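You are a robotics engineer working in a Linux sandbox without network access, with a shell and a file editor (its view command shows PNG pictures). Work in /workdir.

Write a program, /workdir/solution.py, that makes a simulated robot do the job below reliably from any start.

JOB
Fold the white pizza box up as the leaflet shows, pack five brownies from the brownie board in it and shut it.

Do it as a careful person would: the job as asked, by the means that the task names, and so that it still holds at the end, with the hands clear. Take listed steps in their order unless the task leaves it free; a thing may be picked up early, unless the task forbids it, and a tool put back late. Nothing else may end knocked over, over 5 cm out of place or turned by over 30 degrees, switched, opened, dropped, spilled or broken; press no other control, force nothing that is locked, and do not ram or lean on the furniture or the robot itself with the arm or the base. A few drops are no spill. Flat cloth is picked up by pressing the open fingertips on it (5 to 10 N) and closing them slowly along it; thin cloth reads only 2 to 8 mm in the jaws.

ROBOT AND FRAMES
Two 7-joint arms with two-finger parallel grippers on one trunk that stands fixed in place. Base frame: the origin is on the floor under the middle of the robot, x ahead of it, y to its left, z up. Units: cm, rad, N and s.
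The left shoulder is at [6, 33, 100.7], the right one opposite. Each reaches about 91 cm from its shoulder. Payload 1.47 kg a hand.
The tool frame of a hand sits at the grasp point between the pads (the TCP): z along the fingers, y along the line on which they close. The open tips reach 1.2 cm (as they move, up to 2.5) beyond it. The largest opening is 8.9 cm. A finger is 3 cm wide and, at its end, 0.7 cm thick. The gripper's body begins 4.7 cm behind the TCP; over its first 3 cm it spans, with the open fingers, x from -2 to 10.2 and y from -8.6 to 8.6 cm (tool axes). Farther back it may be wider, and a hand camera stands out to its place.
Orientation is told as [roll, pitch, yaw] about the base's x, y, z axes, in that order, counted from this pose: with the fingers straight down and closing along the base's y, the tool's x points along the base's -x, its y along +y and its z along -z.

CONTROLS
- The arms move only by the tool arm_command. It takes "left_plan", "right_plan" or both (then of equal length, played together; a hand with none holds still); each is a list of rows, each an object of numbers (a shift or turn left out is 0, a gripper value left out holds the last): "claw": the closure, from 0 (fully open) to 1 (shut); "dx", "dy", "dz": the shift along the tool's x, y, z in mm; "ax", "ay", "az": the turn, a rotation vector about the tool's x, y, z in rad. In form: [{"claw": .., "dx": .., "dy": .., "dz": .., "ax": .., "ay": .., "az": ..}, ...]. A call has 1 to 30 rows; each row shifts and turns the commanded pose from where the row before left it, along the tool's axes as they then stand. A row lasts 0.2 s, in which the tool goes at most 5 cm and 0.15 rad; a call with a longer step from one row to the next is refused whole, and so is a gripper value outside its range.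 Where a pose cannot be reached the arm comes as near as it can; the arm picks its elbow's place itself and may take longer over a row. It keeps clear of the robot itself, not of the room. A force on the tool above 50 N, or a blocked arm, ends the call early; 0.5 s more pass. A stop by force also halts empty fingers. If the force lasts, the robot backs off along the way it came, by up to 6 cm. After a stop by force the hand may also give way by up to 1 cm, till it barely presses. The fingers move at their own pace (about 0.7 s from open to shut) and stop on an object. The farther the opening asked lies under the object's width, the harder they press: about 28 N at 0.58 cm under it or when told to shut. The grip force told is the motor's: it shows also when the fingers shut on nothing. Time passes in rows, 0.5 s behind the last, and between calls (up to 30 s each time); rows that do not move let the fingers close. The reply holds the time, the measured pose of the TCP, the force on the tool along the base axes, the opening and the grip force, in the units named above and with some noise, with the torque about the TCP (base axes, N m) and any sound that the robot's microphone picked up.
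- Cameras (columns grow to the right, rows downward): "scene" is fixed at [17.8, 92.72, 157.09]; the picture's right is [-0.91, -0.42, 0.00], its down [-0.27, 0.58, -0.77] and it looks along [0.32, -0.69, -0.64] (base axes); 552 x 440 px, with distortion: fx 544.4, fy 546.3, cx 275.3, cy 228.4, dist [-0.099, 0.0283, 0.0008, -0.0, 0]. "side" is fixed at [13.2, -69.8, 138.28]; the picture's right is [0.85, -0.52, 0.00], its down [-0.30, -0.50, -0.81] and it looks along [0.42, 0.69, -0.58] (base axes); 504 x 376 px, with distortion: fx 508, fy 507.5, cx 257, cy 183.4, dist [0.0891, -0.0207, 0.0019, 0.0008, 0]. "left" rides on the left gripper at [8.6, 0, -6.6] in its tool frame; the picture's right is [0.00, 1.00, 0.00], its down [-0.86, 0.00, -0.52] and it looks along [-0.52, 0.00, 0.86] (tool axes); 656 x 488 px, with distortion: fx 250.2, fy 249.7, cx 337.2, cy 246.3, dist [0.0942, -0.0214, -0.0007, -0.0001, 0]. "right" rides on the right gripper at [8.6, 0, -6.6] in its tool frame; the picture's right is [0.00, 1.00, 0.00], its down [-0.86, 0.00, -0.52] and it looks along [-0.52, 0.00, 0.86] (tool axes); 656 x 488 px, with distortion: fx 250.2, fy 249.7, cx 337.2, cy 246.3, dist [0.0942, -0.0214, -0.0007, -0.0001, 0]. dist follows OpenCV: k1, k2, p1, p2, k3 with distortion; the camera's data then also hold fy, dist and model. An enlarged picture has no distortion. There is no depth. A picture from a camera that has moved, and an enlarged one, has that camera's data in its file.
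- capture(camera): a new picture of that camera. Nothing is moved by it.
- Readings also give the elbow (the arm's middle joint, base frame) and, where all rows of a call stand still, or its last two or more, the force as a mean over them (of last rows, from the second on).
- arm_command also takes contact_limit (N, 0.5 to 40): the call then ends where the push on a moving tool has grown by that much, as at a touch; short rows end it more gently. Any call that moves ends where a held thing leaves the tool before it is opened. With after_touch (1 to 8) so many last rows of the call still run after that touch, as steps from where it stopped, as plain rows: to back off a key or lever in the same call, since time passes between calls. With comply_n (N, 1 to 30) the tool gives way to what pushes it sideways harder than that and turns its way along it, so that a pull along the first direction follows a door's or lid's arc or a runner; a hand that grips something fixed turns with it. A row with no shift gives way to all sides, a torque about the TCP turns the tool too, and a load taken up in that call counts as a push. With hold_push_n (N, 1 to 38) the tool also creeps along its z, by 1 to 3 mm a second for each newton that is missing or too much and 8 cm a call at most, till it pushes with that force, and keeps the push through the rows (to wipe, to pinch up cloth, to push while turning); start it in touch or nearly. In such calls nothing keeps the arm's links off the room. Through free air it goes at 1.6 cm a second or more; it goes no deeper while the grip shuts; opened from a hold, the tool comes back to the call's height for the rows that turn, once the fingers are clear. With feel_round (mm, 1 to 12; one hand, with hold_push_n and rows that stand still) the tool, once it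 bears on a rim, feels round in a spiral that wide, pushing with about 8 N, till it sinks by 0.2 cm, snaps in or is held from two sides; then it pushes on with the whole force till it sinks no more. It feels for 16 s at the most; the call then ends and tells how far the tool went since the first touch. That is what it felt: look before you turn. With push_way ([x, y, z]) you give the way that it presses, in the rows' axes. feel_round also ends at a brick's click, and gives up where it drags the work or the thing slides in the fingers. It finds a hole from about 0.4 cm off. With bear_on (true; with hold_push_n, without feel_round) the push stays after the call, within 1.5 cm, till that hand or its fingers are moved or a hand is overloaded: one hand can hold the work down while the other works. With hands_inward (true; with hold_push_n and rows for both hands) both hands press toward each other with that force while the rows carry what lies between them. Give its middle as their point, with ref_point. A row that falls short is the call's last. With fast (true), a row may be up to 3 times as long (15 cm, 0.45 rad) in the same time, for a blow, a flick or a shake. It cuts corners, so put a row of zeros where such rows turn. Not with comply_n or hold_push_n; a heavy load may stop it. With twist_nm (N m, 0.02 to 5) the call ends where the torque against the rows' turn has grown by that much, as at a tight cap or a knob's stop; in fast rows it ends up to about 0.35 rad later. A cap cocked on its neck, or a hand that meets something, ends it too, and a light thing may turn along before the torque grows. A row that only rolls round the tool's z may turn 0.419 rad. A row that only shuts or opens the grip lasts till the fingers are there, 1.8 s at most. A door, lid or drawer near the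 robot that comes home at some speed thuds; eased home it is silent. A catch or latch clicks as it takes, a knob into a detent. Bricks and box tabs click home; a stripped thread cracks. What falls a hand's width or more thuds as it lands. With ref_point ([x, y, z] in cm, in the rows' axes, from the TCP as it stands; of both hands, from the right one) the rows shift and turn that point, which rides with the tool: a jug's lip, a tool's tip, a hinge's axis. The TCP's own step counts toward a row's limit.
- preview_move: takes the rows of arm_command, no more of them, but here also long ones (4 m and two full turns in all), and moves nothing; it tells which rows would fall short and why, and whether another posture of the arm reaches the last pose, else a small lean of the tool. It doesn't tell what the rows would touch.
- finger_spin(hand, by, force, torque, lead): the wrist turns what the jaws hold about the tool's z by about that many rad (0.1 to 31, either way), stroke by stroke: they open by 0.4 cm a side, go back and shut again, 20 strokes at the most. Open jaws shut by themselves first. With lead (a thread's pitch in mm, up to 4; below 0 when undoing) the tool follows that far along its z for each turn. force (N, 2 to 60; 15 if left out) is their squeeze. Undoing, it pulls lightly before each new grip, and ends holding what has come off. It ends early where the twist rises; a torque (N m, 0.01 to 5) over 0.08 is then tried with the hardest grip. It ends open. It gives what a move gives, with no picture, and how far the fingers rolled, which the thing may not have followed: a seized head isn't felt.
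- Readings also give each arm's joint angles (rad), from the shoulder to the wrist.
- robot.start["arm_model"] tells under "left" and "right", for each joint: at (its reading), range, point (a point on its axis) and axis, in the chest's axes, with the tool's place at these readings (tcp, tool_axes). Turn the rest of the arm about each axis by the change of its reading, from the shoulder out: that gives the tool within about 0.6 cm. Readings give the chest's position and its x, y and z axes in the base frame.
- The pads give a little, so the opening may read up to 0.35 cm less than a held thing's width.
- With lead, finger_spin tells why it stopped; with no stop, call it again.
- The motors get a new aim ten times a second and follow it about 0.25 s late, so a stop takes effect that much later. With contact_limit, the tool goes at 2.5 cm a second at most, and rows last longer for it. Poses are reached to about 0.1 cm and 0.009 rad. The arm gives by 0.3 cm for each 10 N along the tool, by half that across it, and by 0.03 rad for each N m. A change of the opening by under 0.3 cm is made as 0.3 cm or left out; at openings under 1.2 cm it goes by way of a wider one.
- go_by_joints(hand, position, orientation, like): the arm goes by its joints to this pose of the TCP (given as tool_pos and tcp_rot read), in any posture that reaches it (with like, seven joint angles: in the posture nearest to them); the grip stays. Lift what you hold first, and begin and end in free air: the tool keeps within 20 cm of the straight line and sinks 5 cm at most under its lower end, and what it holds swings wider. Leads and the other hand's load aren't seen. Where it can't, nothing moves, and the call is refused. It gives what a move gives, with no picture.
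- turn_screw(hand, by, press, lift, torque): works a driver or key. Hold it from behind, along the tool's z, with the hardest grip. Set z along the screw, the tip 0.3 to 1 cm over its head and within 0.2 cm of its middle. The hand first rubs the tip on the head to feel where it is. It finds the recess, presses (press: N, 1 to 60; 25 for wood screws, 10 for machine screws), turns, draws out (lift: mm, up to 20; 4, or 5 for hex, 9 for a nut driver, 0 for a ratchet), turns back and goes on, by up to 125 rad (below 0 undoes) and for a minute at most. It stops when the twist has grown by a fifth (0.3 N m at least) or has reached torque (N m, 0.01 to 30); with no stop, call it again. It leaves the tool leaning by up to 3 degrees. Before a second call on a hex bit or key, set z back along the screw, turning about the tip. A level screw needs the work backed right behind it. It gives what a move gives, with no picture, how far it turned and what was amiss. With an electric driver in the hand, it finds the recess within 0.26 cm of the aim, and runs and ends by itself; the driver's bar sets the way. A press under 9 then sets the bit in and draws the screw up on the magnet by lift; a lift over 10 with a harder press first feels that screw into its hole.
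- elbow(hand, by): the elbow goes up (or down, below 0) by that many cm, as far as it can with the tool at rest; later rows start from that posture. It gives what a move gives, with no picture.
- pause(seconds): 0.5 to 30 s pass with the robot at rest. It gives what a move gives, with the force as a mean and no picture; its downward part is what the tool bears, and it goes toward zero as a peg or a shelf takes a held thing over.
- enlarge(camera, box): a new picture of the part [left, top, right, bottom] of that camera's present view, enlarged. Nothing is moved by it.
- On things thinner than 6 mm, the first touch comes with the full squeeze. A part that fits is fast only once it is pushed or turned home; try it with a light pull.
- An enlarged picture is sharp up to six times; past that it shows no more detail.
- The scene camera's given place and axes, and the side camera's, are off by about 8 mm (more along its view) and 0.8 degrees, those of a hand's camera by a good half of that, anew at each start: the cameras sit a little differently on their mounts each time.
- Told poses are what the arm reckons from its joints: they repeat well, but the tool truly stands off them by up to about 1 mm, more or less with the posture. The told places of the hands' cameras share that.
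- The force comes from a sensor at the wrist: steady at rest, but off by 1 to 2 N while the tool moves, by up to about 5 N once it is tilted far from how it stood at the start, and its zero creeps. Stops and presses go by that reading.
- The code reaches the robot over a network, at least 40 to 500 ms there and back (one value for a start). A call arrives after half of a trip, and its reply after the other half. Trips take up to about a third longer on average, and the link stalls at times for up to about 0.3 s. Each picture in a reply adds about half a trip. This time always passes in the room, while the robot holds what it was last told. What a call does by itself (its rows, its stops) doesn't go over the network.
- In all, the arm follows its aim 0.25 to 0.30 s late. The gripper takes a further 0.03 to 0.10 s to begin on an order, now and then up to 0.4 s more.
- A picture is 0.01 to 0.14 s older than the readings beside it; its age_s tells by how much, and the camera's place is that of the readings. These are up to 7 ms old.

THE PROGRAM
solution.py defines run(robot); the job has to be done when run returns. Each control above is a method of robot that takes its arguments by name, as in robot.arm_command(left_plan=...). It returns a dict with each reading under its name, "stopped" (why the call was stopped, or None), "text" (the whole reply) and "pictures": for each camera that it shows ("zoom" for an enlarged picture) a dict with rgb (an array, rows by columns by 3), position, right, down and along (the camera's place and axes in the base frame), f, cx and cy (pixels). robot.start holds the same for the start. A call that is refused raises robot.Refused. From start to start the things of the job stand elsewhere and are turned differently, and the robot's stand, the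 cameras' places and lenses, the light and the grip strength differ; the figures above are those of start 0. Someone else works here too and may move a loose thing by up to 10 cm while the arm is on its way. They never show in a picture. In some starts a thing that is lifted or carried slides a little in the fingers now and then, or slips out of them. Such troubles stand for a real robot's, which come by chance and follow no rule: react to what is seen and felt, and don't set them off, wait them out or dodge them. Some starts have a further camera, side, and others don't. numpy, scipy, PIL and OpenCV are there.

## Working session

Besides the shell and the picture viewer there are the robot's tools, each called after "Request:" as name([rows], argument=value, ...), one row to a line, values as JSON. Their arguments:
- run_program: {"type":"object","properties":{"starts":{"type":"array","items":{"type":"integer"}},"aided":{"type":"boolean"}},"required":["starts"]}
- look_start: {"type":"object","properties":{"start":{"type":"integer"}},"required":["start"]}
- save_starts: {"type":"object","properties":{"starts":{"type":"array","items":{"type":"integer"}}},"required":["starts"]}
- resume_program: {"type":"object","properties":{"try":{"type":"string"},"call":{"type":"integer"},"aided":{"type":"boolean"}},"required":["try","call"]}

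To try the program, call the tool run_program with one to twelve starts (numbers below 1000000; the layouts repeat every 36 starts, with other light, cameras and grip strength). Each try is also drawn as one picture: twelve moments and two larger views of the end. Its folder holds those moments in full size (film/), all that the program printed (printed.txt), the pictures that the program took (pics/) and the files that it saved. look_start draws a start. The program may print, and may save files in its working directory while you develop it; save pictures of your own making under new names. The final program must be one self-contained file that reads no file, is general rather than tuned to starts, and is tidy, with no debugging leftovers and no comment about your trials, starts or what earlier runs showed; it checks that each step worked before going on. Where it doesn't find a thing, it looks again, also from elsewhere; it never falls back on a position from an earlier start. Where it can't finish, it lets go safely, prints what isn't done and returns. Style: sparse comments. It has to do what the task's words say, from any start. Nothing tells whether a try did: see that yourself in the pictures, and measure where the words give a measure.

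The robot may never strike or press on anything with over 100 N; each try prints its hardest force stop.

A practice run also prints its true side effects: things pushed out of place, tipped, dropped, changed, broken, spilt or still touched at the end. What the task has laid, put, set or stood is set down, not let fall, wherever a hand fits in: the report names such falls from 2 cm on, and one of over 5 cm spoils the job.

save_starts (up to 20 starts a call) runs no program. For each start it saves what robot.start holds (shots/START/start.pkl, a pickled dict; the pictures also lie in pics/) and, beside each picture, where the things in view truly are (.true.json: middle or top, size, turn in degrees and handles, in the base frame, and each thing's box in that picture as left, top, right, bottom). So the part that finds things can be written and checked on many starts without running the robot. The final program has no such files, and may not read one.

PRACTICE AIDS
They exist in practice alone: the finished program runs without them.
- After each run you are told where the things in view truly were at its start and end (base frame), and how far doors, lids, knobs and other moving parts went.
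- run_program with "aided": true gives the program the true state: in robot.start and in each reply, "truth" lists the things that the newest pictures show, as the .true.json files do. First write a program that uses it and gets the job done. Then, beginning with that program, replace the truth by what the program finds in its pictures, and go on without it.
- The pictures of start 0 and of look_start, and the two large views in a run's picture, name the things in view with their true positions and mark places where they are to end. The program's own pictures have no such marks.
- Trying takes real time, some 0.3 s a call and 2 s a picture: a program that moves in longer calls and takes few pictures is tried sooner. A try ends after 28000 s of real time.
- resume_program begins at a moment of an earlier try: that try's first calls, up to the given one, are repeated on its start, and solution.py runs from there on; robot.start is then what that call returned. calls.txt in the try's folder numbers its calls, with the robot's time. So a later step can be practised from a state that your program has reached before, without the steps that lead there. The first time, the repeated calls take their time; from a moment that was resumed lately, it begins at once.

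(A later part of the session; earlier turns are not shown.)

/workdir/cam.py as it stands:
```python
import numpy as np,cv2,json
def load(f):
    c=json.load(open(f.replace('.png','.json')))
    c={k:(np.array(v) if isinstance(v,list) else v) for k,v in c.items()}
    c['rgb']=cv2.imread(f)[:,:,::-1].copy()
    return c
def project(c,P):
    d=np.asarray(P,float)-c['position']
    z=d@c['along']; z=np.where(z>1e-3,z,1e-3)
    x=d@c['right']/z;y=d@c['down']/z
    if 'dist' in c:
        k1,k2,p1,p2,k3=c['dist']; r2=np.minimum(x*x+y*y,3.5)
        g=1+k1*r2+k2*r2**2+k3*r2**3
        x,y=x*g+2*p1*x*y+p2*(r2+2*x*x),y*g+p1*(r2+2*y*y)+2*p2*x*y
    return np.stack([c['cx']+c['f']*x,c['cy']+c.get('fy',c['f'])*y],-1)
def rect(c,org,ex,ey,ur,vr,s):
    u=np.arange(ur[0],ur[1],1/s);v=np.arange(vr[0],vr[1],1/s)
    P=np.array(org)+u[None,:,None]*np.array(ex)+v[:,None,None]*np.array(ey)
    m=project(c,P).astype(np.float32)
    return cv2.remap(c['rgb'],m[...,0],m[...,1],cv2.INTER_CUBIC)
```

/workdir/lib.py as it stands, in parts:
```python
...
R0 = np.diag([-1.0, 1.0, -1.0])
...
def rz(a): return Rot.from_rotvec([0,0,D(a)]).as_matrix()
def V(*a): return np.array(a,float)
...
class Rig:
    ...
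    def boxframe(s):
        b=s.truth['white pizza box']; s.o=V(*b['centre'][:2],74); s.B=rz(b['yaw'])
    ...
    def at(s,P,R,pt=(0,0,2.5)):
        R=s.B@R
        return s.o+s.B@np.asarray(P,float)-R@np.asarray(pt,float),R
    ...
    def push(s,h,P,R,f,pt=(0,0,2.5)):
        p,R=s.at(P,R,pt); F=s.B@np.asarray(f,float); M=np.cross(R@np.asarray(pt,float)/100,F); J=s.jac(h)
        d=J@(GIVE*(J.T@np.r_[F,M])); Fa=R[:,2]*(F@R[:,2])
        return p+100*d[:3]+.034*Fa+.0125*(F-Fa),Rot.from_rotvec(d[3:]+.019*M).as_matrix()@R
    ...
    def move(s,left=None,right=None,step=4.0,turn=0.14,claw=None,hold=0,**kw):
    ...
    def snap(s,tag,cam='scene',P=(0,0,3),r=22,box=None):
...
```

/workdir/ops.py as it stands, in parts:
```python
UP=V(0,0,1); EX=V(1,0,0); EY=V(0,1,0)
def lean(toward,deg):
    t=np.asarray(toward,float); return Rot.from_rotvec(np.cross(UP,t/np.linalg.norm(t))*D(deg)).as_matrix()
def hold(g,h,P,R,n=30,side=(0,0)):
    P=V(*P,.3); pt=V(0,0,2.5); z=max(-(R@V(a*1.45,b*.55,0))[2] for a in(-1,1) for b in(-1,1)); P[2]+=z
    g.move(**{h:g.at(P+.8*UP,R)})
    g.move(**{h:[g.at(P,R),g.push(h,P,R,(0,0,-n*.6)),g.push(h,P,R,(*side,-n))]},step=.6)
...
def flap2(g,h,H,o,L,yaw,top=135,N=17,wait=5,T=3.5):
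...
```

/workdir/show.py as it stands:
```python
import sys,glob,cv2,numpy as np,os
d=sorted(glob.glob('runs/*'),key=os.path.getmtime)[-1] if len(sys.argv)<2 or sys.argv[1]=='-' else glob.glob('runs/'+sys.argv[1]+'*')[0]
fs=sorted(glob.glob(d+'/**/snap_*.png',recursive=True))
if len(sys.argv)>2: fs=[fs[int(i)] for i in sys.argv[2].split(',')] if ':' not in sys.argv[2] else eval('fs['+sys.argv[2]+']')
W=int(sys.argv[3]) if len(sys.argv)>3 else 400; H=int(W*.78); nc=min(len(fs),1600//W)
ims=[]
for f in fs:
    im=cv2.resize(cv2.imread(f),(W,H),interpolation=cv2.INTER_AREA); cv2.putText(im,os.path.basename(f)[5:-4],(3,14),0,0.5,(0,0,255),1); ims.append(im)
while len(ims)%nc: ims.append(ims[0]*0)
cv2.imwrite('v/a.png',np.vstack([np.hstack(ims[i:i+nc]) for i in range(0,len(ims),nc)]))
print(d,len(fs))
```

Request:
resume_program(try="050_start24", call=231, aided=true)

```text
start 24: the program ran to its end; ended at 487 s after 30 calls; force stops 0; side effects: none; picture: runs/051_start24/film.png
truly, at the start (base frame, cm): white pizza box middle [52.1, 10.0, 74.1], turned 0.0 degrees; brownie middle [64.8, -31.1, 75.9], turned 97.0 degrees; white pizza box inside top [52.1, 10.1, 74.3], turned 0.0 degrees; brownie middle [63.6, -23.8, 75.9], turned 105.0 degrees; brownie middle [56.5, -32.5, 75.9], turned 96.0 degrees; brownie middle [47.5, -30.3, 75.9], turned 100.0 degrees; brownie middle [55.2, -25.2, 75.9], turned 102.0 degrees; white pizza box left side middle [40.4, 9.9, 74.1], turned to 0.0 degrees (shut 90.0, open 0.0); white pizza box left back ear middle [40.4, 22.1, 74.1], turned to 0.0 degrees (shut 90.0, open 0.0); white pizza box left front ear middle [40.5, -2.3, 74.1], turned to -0.0 degrees (shut 90.0, open 0.0); white pizza box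 back wall middle [52.1, 22.2, 74.1], turned to -0.0 degrees (shut 90.0, open 0.0); white pizza box front wall middle [52.2, -2.3, 74.1], turned to -0.0 degrees (shut 90.0, open 0.0); white pizza box wall top middle [52.2, -5.1, 74.1], turned to -0.0 degrees (shut 90.0, open 0.0); white pizza box right side middle [63.8, 10.0, 74.1], turned to 0.0 degrees (shut 90.0, open 0.0); white pizza box inner wall middle [52.2, -8.0, 74.1], turned to 0.0 degrees (shut 90.0, open 0.0); white pizza box right back ear middle [63.8, 22.2, 74.1], turned to 0.0 degrees (shut 90.0, open 0.0)
truly, at the end (base frame, cm): white pizza box middle [51.0, 2.6, 74.1], turned 1.0 degrees; white pizza box inside top [51.0, 2.7, 74.3], turned 1.0 degrees; brownie middle [48.0, -0.5, 75.2], turned 91.0 degrees; brownie middle [54.1, -0.4, 75.2], turned 92.0 degrees; brownie middle [47.5, -30.3, 75.9], turned 100.0 degrees; white pizza box wall top middle [51.2, -6.8, 79.3], turned to 77.3 degrees (shut 90.0, open 0.0); white pizza box front wall middle [51.2, -7.1, 76.7], turned to 89.6 degrees (shut 90.0, open 0.0); white pizza box inner wall middle [51.2, -6.4, 76.9], turned to 101.8 degrees (shut 90.0, open 0.0); white pizza box lid flap middle [51.2, -5.9, 76.5], turned to 85.3 degrees (shut 90.0, open 0.0); white pizza box left front ear middle [45.0, -6.9, 76.7], turned to 89.6 degrees (shut 90.0, open 0.0); white pizza box right front ear middle [57.4, -6.6, 76.7], turned to 89.6 degrees (shut 90.0, open 0.0); white pizza box lid middle [51.0, 3.3, 78.9], turned to 94.4 degrees (shut 90.0, open 0.0); white pizza box back wall middle [50.8, 12.3, 76.7], turned to 87.6 degrees (shut 90.0, open 0.0); white pizza box left back ear middle [44.5, 11.8, 76.7], turned to 89.5 degrees (shut 90.0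, open 0.0); white pizza box right back ear middle [57.1, 12.1, 76.7], turned to 89.5 degrees (shut 90.0, open 0.0); white pizza box right side middle [60.1, 2.8, 76.7], turned to 90.6 degrees (shut 90.0, open 0.0)
truly, parts that move: white pizza box left side turns from 90 (shut) to 0 (open) degrees: 0 at the start, 0 to 90.1 on the way, 90.1 at the end; white pizza box left back ear turns from 90 (shut) to 0 (open) degrees: 0 at the start, 0 to 102.2 on the way, 89.5 at the end; white pizza box left front ear turns from 90 (shut) to 0 (open) degrees: -0 at the start, -0 to 89.6 on the way, 89.6 at the end; white pizza box back wall turns from 90 (shut) to 0 (open) degrees: -0 at the start, -0 to 87.6 on the way, 87.6 at the end; white pizza box front wall turns from 90 (shut) to 0 (open) degrees: -0 at the start, -0 to 89.7 on the way, 89.6 at the end; white pizza box wall top turns from 90 (shut) to 0 (open) degrees: -0 at the start, -0 to 78.9 on the way, 77.3 at the end; white pizza box right side turns from 90 (shut) to 0 (open) degrees: 0 at the start, 0 to 90.6 on the way, 90.6 at the end; white pizza box inner wall turns from 90 (shut) to 0 (open) degrees: 0 at the start, 0 to 101.8 on the way, 101.8 at the end
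```

```bash
cd /workdir && ./L | sed 's/ \(fw\|iw\|ls\|rs\|rfe\|lfe\|lbe\|rbe\|wt\)=[-0-9]*//g' | cut -c1-200;  python3 show.py - : 520
```

```text
[232] t=420.5 l: tip [-0.17 34.44  1.36] F [ 1.5  0.1 -1.1] w 0.0 r: tip [ -0.01 -10.9    2.  ] F [-0.  -1.2 -0.4] w 5.95  lf=47 lid=-2 llw=91 rlw=90
[233] t=423.4 l: tip [-0.13 20.31 18.02] F [ 1.   0.5 -1. ] w 0.0  lf=47 lid=11 llw=91 rlw=90
[234] t=425.4 l: tip [-0.11  5.46 17.54] F [ 1.2  1.1 -0.7] w 0.0  lf=47 lid=23 llw=91 rlw=90
[236] SNAP up lf=47 lid=23 llw=91 rlw=90 [([51.1, 2.3, 74.2], 1.0, 0)]
[237] t=428.2 l: tip [-0.09 -1.88  9.47] F [1.5 0.4 0. ] w 0.0  lf=47 lid=70 llw=91 rlw=90
[238] t=431.1 l: tip [-0.08  9.36  5.54] F [ 0.7 -3.9 18.3] w 0.0  bw=86 lf=46
[239] SNAP stamp bw=86 lf=46 [([51.1, 2.4, 74.1], 1.0, 0)]
[240] t=432.7 r: tip [  0.02 -13.98   6.88] F [-0.  -0.2  0. ] w 5.95 (l F [ 1. -4. 18.])  bw=86 lf=46 lid=76
[241] t=433.8 r: tip [ -0.02 -12.33   6.78] F [-0.2 -0.5 -0.3] w 5.95 (l F [ 1. -3. 18.])  bw=86 lf=46 lid=76
[242] t=434.9 r: tip [ -0.01 -11.65   6.13] F [-0.  -2.2 -0.2] w 5.95 (l F [ 0. -2. 19.])  bw=86 lf=59 lid=76
[243] t=435.9 r: tip [ -0.02 -10.74   5.55] F [ 0.4 -2.9 -0.7] w 5.95 (l F [-0. -1. 20.])  bw=86 lf=74
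[244] t=436.9 r: tip [-0.02 -9.83  5.34] F [ 1.2 -3.5 -1.3] w 5.95 (l F [-1.  0. 20.])  bw=86 lf=87
[245] t=438.1 r: tip [-0.08 -9.84  4.99] F [ 1.8 -2.8  4.6] w 6.02 (l F [ 0. -2. 19.])  bw=86 lf=89
[246] SNAP tuck bw=86 lf=89 [([51.1, 2.4, 74.1], 1.0, 0)]
[247] t=440.2 l: tip [-0.11  0.08  8.84] F [0.2 3.5 2.4] w 0.0 (r F [ 0. -2.  6.])  lf=96 lid=70 llw=90 rlw=90
[248] t=441.0 l: tip [-0.11 -0.11  8.48] F [-0.2  3.7  4.9] w 0.0 (r F [ 0. -3.  6.])  lf=99 lid=72 llw=90 rlw=90
[249] t=441.9 l: tip [-0.09 -0.33  7.75] F [0.9 2.3 2.8] w 0.0 (r F [-0. -3.  6.])  lf=101 lid=77 llw=90 rlw=90
[250] t=442.8 l: tip [-0.08 -0.47  7.2 ] F [-0.6  2.9  4.6] w 0.0 (r F [-0. -3.  6.])  lf=102 lid=80 llw=90 rlw=90
[251] t=443.6 l: tip [-0.07 -0.54  6.78] F [-2.1  4.8  8.2] w 0.0 (r F [-0. -3.  6.])  lf=105 lid=83 llw=90 rlw=90
[252] t=444.5 r: tip [-0.05 -9.93  5.62] F [-0.3 -1.7 -1.3] w 5.95  lf=92 lid=87 llw=90 rlw=90
[253] t=445.8 r: tip [ -0.05 -13.25   8.36] F [-0.1 -0.4 -0.2] w 5.95  lf=90 lid=89 llw=90 rlw=90
[254] t=448.0 l: tip [-0.02 -0.77  5.4 ] F [-2.   1.4 19.4] w 0.0  lf=86 lid=94 llw=90 rlw=90
[255] SNAP shut lf=86 lid=94 llw=90 rlw=90 [([51.1, 2.4, 74.1], 1.0, 0)]
[256] t=449.2 l: tip [-0.3  -0.57 10.31] F [ 0.7 -0.1 -0.8] w 0.0  lf=85 lid=94 llw=90 rlw=90
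[257] wait [ 0.8  0.2 -0.7] [-0.1 -0.5 -0.3]
[258] t=456.1 l: tip [-0.28  9.36 16.36] F [ 0.9 -0.3 -0.5] w 0.0  bw=88 lf=85 lid=94
[259] SNAP end bw=88 lf=85 lid=94 [([51.0, 2.6, 74.1], 1.0, 0)]
[260] wait [ 0.8 -0.1 -0.7] [-0.2 -0.2  0. ]
[261] SNAP end bw=88 lf=85 lid=94 [([51.0, 2.6, 74.1], 1.0, 0)]
runs/051_start24 6
```

View /workdir/v/a.png

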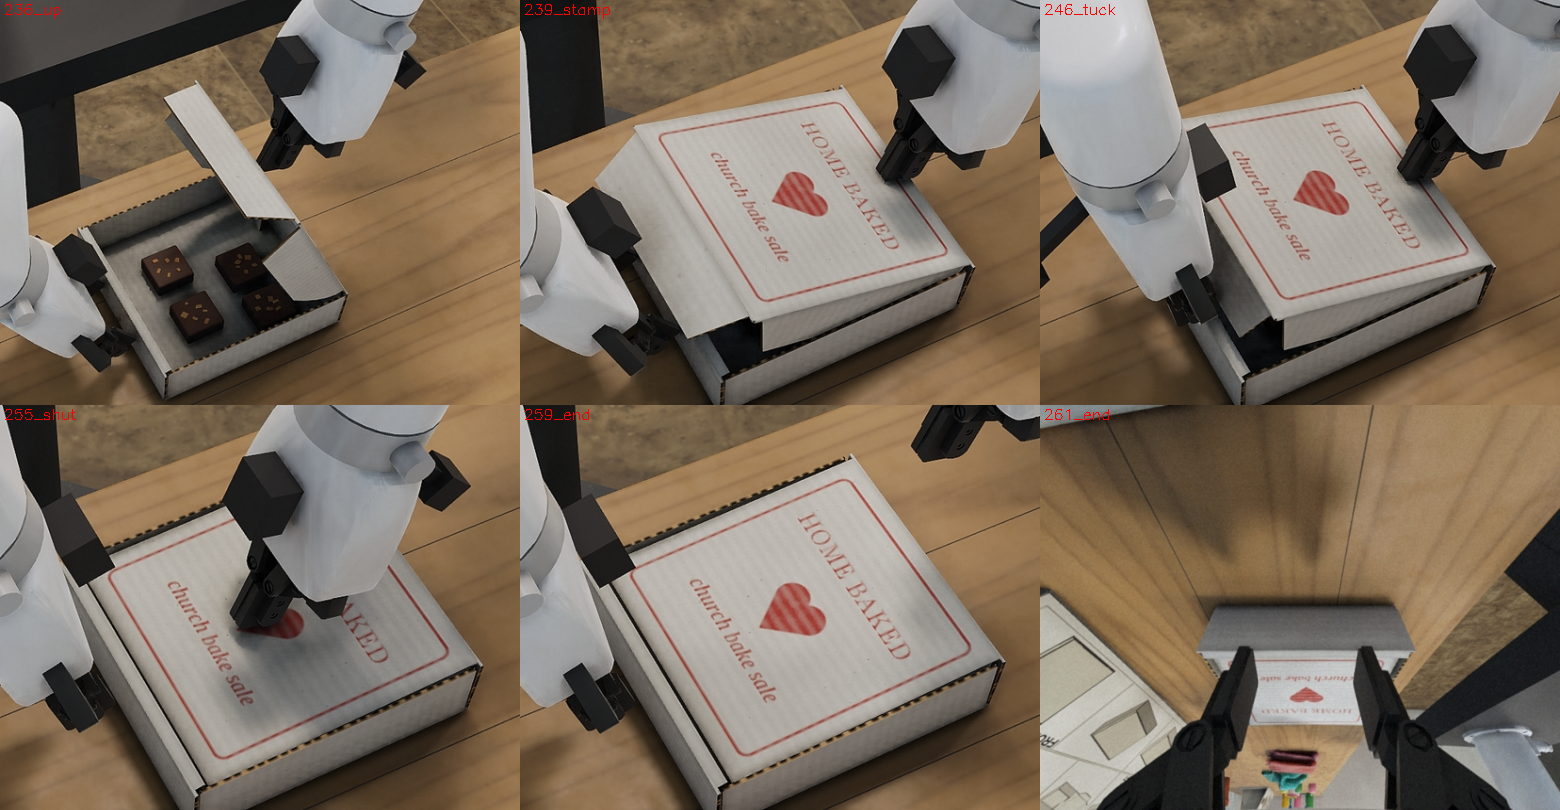

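```bash
cd /workdir
cp e.py e_close.py
cat > top.py <<'EOF'
import sys,cv2,numpy as np
from cam import *; from tr import truth
ss=eval(sys.argv[1]); ims=[]; S=2.9
for s in ss:
    c=load(f'shots/{s}/pics/000_scene.png')
    im=rect(c,(110,80,74),(0,-1,0),(-1,0,0),(0,137),(0,90),S)[:,:,::-1].copy()
    f=lambda x,y:(int((80-y)*S),int((110-x)*S))
    for x in range(30,110,10): cv2.line(im,f(x,80),f(x,77),(0,0,255))
    for y in range(-50,80,10): cv2.line(im,f(110,y),f(107 if y else 103,y),(0,0,255))
    cv2.rectangle(im,f(51+14.3,12+37.4),f(51-14.3,12-20.7),(255,0,0))
    cv2.putText(im,str(s),(3,24),0,.6,(0,0,255),2); ims.append(im)
cv2.imwrite('v/a.png',np.vstack([np.hstack(ims[i:i+4]) for i in range(0,len(ims),4)]))
EOF
python3 top.py "range(20)"; cp v/a.png v/b.png; python3 top.py "range(20,36)"
```

```text
(no output)
```

View /workdir/v/b.png

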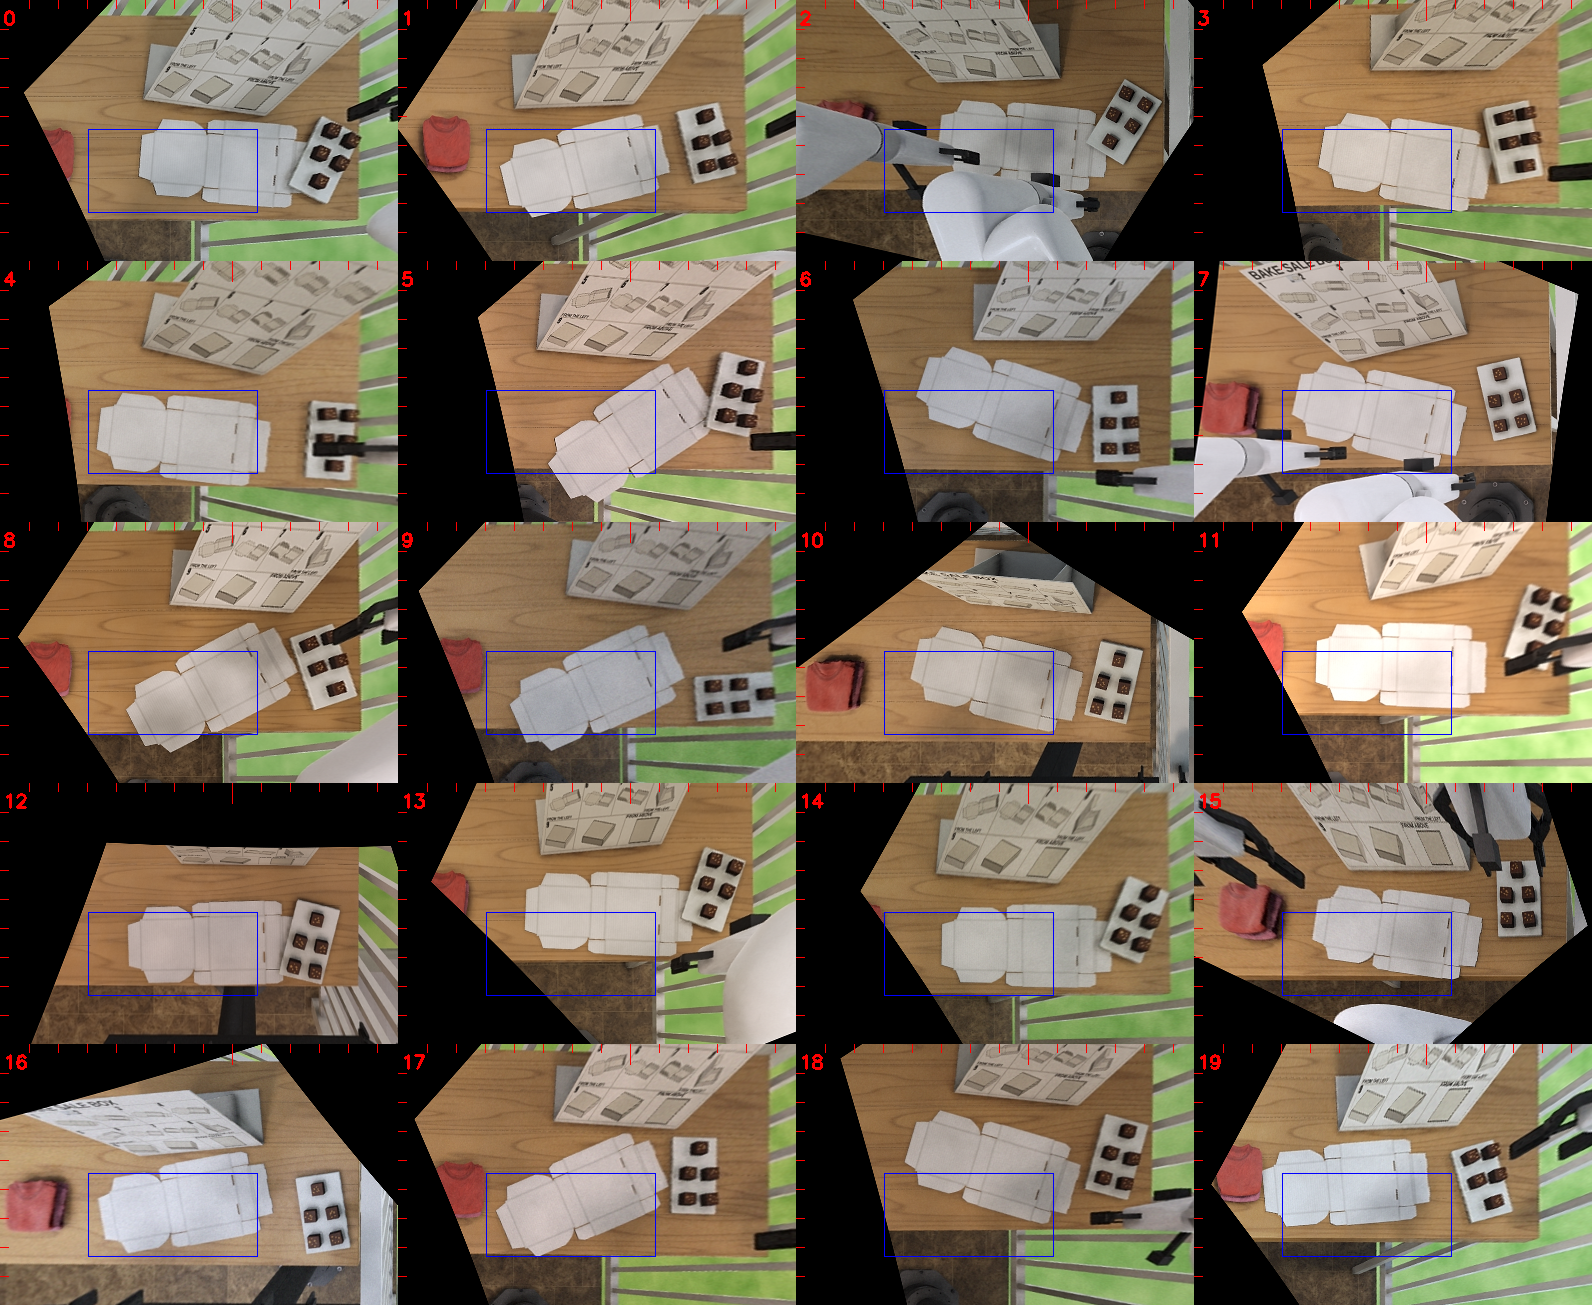

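View /workdir/v/a.png

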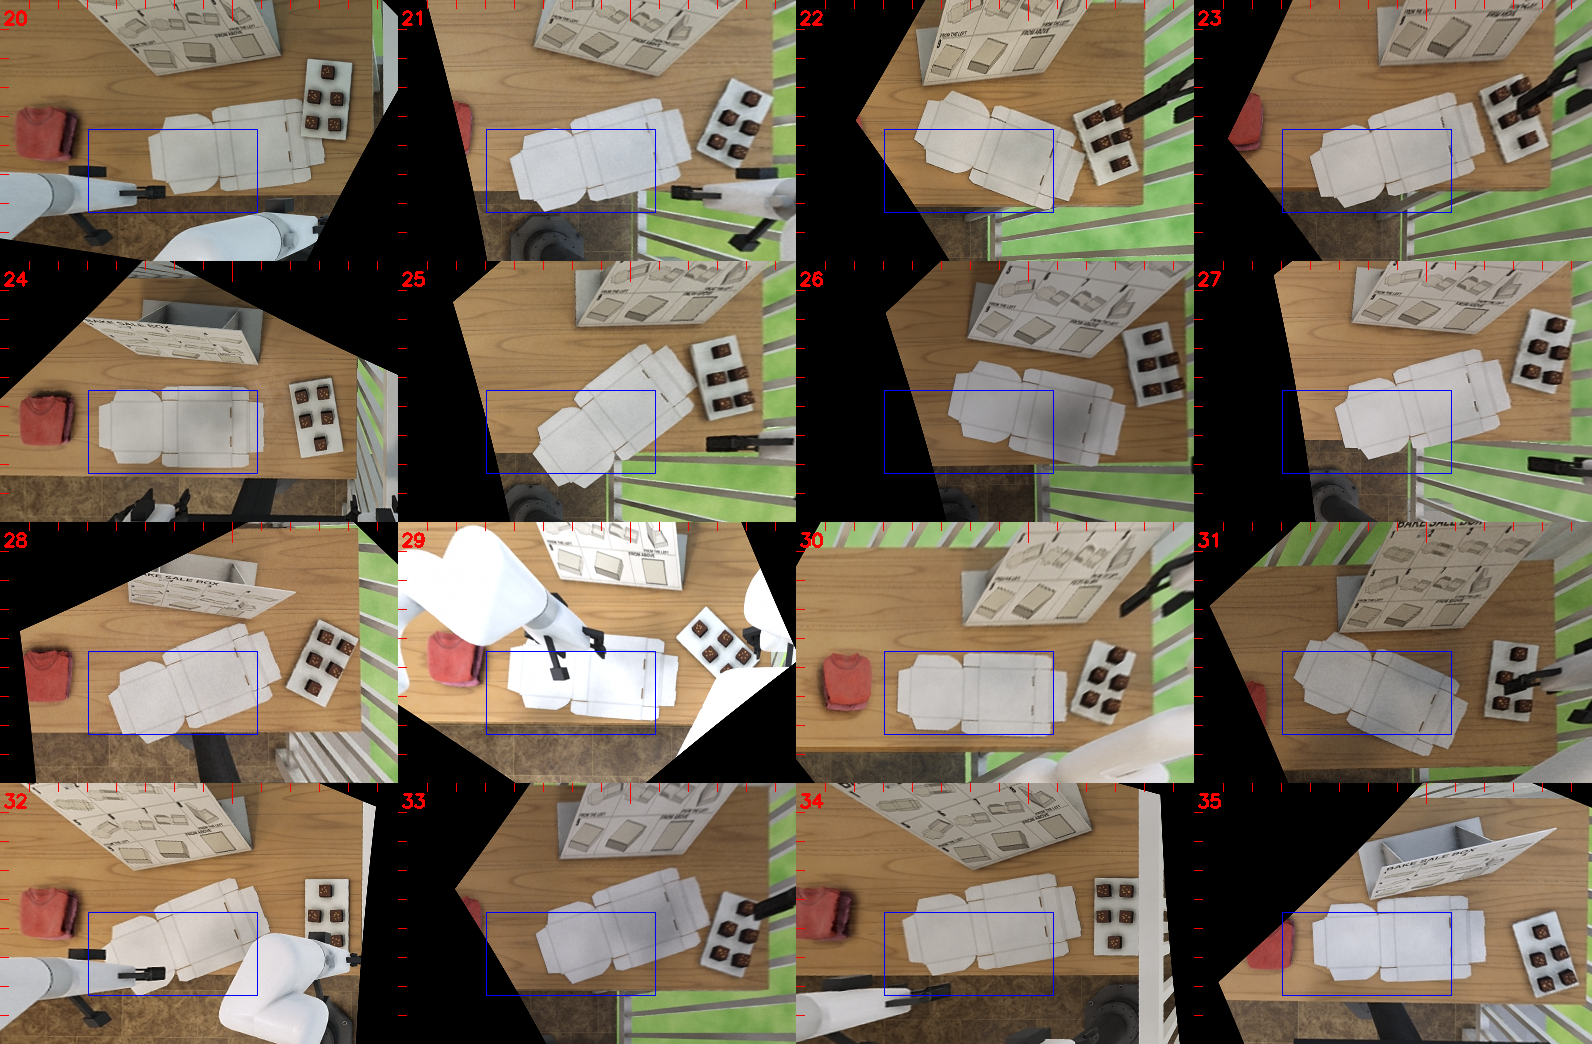

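```bash
cd /workdir
python3 - <<'EOF'
s=open('/workdir/ops.py').read()
s+='''
def unhold(g,h,P,R,up=9):
    P=V(*P,.3); P[2]+=max(-(R@V(a*1.45,b*.55,0))[2] for a in(-1,1) for b in(-1,1))
    g.move(**{h:[g.push(h,P,R,(0,0,-20)),g.at(P+UP*.3,R),g.at(P+UP*up,R)]},step=3)
'''
open('/workdir/ops.py','w').write(s)
EOF
cat > e.py <<'EOF'
def run(robot):
    np.set_printoptions(suppress=True,linewidth=200)
    g=Rig(robot); g.boxframe()
    RH=lean((0,-1,0),30)@rz(180)@R0
    g.move(left=(*g.at((-15,10,16),R0),0),right=(*g.at((3,-14,18),RH),0))
    for sx in(-1,1):
        g.move(right=g.at((-3*sx,-3,8),RH),left=[g.at((sx*16,14,14),R0),g.at((sx*16,3,10),R0)])
        hold(g,'right',(-3*sx,-3),RH,29,(6*sx,0))
        flap2(g,'left',(9.15*sx,3),(sx,0),5.1,0,top=158)
        unhold(g,'right',(-3*sx,-3),RH)
        g.move(left=g.at((sx*16,14,14),R0))
        g.snap('side'); g.boxframe()
EOF
./B
```

```text
Tue Dec 29 03:57:43 2026
```

Request:
run_program(starts=[24], aided=true)

```text
start 24: the program ran to its end; ended at 64 s after 32 calls; force stops 0; side effects: none; picture: runs/052_start24/film.png
truly, at the start (base frame, cm): white pizza box middle [52.1, 10.0, 74.1], turned 0.0 degrees; brownie middle [64.8, -31.1, 75.9], turned 97.0 degrees; white pizza box inside top [52.1, 10.1, 74.3], turned 0.0 degrees; brownie middle [63.6, -23.8, 75.9], turned 105.0 degrees; brownie middle [56.5, -32.5, 75.9], turned 96.0 degrees; brownie middle [47.5, -30.3, 75.9], turned 100.0 degrees; brownie middle [55.2, -25.2, 75.9], turned 102.0 degrees; white pizza box left side middle [40.4, 9.9, 74.1], turned to 0.0 degrees (shut 90.0, open 0.0); white pizza box left back ear middle [40.4, 22.1, 74.1], turned to 0.0 degrees (shut 90.0, open 0.0); white pizza box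 left front ear middle [40.5, -2.3, 74.1], turned to -0.0 degrees (shut 90.0, open 0.0); white pizza box back wall middle [52.1, 22.2, 74.1], turned to -0.0 degrees (shut 90.0, open 0.0); white pizza box front wall middle [52.2, -2.3, 74.1], turned to -0.0 degrees (shut 90.0, open 0.0); white pizza box wall top middle [52.2, -5.1, 74.1], turned to -0.0 degrees (shut 90.0, open 0.0); white pizza box right side middle [63.8, 10.0, 74.1], turned to 0.0 degrees (shut 90.0, open 0.0); white pizza box inner wall middle [52.2, -8.0, 74.1], turned to 0.0 degrees (shut 90.0, open 0.0); white pizza box right back ear middle [63.8, 22.2, 74.1], turned to 0.0 degrees (shut 90.0, open 0.0)
truly, at the end (base frame, cm): white pizza box middle [52.6, 9.8, 74.2], turned -2.0 degrees; brownie middle [64.8, -31.1, 75.9], turned 97.0 degrees; white pizza box inside top [52.6, 10.0, 74.3], turned -2.0 degrees; brownie middle [63.6, -23.8, 75.9], turned 105.0 degrees; brownie middle [56.5, -32.5, 75.9], turned 96.0 degrees; brownie middle [47.5, -30.3, 75.9], turned 100.0 degrees; brownie middle [55.2, -25.2, 75.9], turned 102.0 degrees; white pizza box front wall middle [52.2, -2.4, 74.2], turned to 0.0 degrees (shut 90.0, open 0.0); white pizza box left side middle [40.9, 10.2, 74.4], turned to 5.3 degrees (shut 90.0, open 0.0); white pizza box right back ear middle [62.7, 21.7, 76.7], turned to -3.0 degrees (shut 90.0, open 0.0); white pizza box right side middle [62.1, 9.5, 76.7], turned to 82.3 degrees (shut 90.0, open 0.0); white pizza box wall top middle [52.1, -5.3, 74.2], turned to -0.0 degrees (shut 90.0, open 0.0); white pizza box left front ear middle [40.5, -2.0, 74.4], turned to 0.1 degrees (shut 90.0, open 0.0); white pizza box right front ear middle [61.9, -2.7, 76.7],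 turned to -3.0 degrees (shut 90.0, open 0.0); white pizza box inner wall middle [52.0, -8.1, 74.2], turned to -0.0 degrees (shut 90.0, open 0.0); white pizza box back wall middle [53.0, 22.0, 74.1], turned to -0.0 degrees (shut 90.0, open 0.0)
truly, parts that move: white pizza box left side turns from 90 (shut) to 0 (open) degrees: 0 at the start, 0 to 5.3 on the way, 5.3 at the end; white pizza box left back ear turns from 90 (shut) to 0 (open) degrees: 0 at the start, 0 to 0 on the way, 0 at the end; white pizza box left front ear turns from 90 (shut) to 0 (open) degrees: -0 at the start, -0 to 0.1 on the way, 0.1 at the end; white pizza box back wall turns from 90 (shut) to 0 (open) degrees: -0 at the start, -0 to -0 on the way, -0 at the end; white pizza box front wall turns from 90 (shut) to 0 (open) degrees: -0 at the start, -0 to 0.1 on the way, 0 at the end; white pizza box wall top turns from 90 (shut) to 0 (open) degrees: -0 at the start, -0 to -0 on the way, -0 at the end; white pizza box right side turns from 90 (shut) to 0 (open) degrees: 0 at the start, 0 to 142 on the way, 82.3 at the end; white pizza box inner wall turns from 90 (shut) to 0 (open) degrees: 0 at the start, 0 to 0 on the way, -0 at the end
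```

```bash
cd /workdir; ./L | cut -c1-200
```

```text
[1] t=5.5 l: tip [-14.91  10.11  16.1 ] F [ 0.3  0.2 -0.2] w 0.0 r: tip [  2.92 -13.88  17.98] F [-0.2 -0.9 -0.1] w 0.0  
[2] t=8.4 l: tip [-15.87   3.16  10.09] F [ 0.1 -0.1  0.1] w 0.0 r: tip [ 2.94 -3.03  7.93] F [-0.4 -0.8 -0.1] w 0.0  
[3] t=9.4 r: tip [ 2.96 -3.02  1.36] F [-0.5 -0.8 -0.3] w 0.0  
[4] t=11.7 r: tip [ 2.96 -3.02  0.28] F [ 4.4 -0.2 27.1] w 0.0  
[5] t=13.2 l: tip [-16.39   3.13   0.84] F [ 0.1 -0.1  0. ] w 0.0 (r F [ 4. -0. 28.])  
[6] t=15.3 l: tip [-15.36   3.11   0.17] F [-11.8  -0.1   0.1] w 0.0 (r F [ 4. -3. 28.])  
  edge [-13.91   3.12   0.17] [-11.9   0.    0.1]
[7] t=16.2 l: tip [-15.18   3.2    0.02] F [-16.7   1.2   5.3] w 0.0 (r F [ 5. -3. 28.])  
  edge [-13.73   3.21   0.01] [-16.8   1.3   5.3]
[8] t=17.0 l: tip [-15.13   3.22   0.03] F [-17.5   1.9   3.9] w 0.0 (r F [ 5. -2. 28.])  
  edge [-13.69   3.23   0.02] [-17.6   2.    3.9]
[9] t=18.7 l: tip [-13.27   3.16   3.11] F [-0.2 -0.1  0. ] w 0.0 (r F [ 5. -4. 28.])  ls=5
[10] t=20.6 l: tip [-15.92   3.06   0.4 ] F [0.3 0.  0.1] w 0.0 (r F [ 5. -3. 28.])  ls=5
[11] t=23.6 l: tip [-6.24  3.13  1.72] F [ 0.  -0.1 -0.1] w 0.0 (r F [ 6. -3. 28.])  ls=5
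[12] wait [ 0.  -0.3  0.1] [ 5.8 -3.1 28. ]
[13] t=31.3 l: tip [-15.53   3.1    9.25] F [0.1 0.  0.2] w 0.0 (r F [ 6. -3. 28.])  ls=5
[14] t=32.9 r: tip [ 3.01 -3.01  9.47] F [ 0.  -0.7 -0.3] w 0.0  ls=5
[15] t=34.4 l: tip [-15.83  14.11  14.05] F [ 0.1 -0.2  0.2] w 0.0  ls=5
[16] SNAP side ls=5 [([52.8, 9.9, 74.2], -3.0, 0)]
[17] t=37.6 l: tip [16.24  3.21 10.11] F [0.1 0.3 0.2] w 0.0 r: tip [-3.03 -3.01  7.9 ] F [ 0.1 -0.9  0. ] w 0.0  ls=5
[18] t=38.7 r: tip [-2.93 -2.98  1.3 ] F [-0.2 -0.8  0. ] w 0.0  ls=5
[19] t=40.7 r: tip [-3.07 -2.98  0.29] F [-6.7  0.4 27.2] w 0.0  ls=5
[20] t=42.2 l: tip [16.66  3.13  0.77] F [ 0.1 -0.1 -0.1] w 0.0 (r F [-7. -0. 27.])  ls=5
[21] t=44.3 l: tip [15.72  3.08 -0.03] F [13.8  0.6  1.8] w 0.0 (r F [-7. -1. 27.])  ls=5
  edge [14.27  3.08 -0.02] [13.7  0.7  1.9]
[22] t=45.1 l: tip [15.71  3.09 -0.03] F [13.9  0.6  2.1] w 0.0 (r F [-7. -1. 27.])  ls=5
  edge [14.26  3.09 -0.02] [13.8  0.7  2.2]
[23] t=46.0 l: tip [15.71  3.09 -0.03] F [13.6  0.9  1.9] w 0.0 (r F [-7. -1. 27.])  ls=5
  edge [14.26  3.09 -0.02] [13.5  1.   2. ]
[24] t=46.9 l: tip [15.71  3.1  -0.04] F [13.4  0.6  2. ] w 0.0 (r F [-7. -1. 27.])  ls=5
[25] t=48.5 l: tip [14.75  3.24  2.65] F [14.6  1.4  2.8] w 0.0 (r F [-9. -3. 28.])  ls=5 rs=32
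[26] t=49.7 l: tip [16.83  3.07  0.32] F [-0.   0.6 -0.3] w 0.0 (r F [-9. -2. 28.])  ls=5 rs=10
[27] t=52.6 l: tip [7.61 3.1  2.73] F [ 5.2  0.4 10.5] w 0.0 (r F [-8. -2. 28.])  ls=5 rbe=-6 rfe=-6 rs=139
[28] wait [3.8 0.8 9.5] [-8.4 -2.  27.7]
[29] t=60.3 l: tip [16.3   3.16  9.24] F [-0.1 -0.2 -0.4] w 0.0 (r F [-8. -2. 28.])  ls=5 rbe=-3 rfe=-3 rs=82
[30] t=62.1 r: tip [-2.97 -3.04  9.5 ] F [-0.3 -0.7 -0.1] w 0.0  ls=5 rbe=-3 rfe=-3 rs=82
[31] t=63.6 l: tip [16.11 14.09 14.01] F [0.1 0.  0. ] w 0.0  ls=5 rbe=-3 rfe=-3 rs=82
[32] SNAP side ls=5 rbe=-3 rfe=-3 rs=82 [([52.6, 9.8, 74.2], -2.0, 0)]
```

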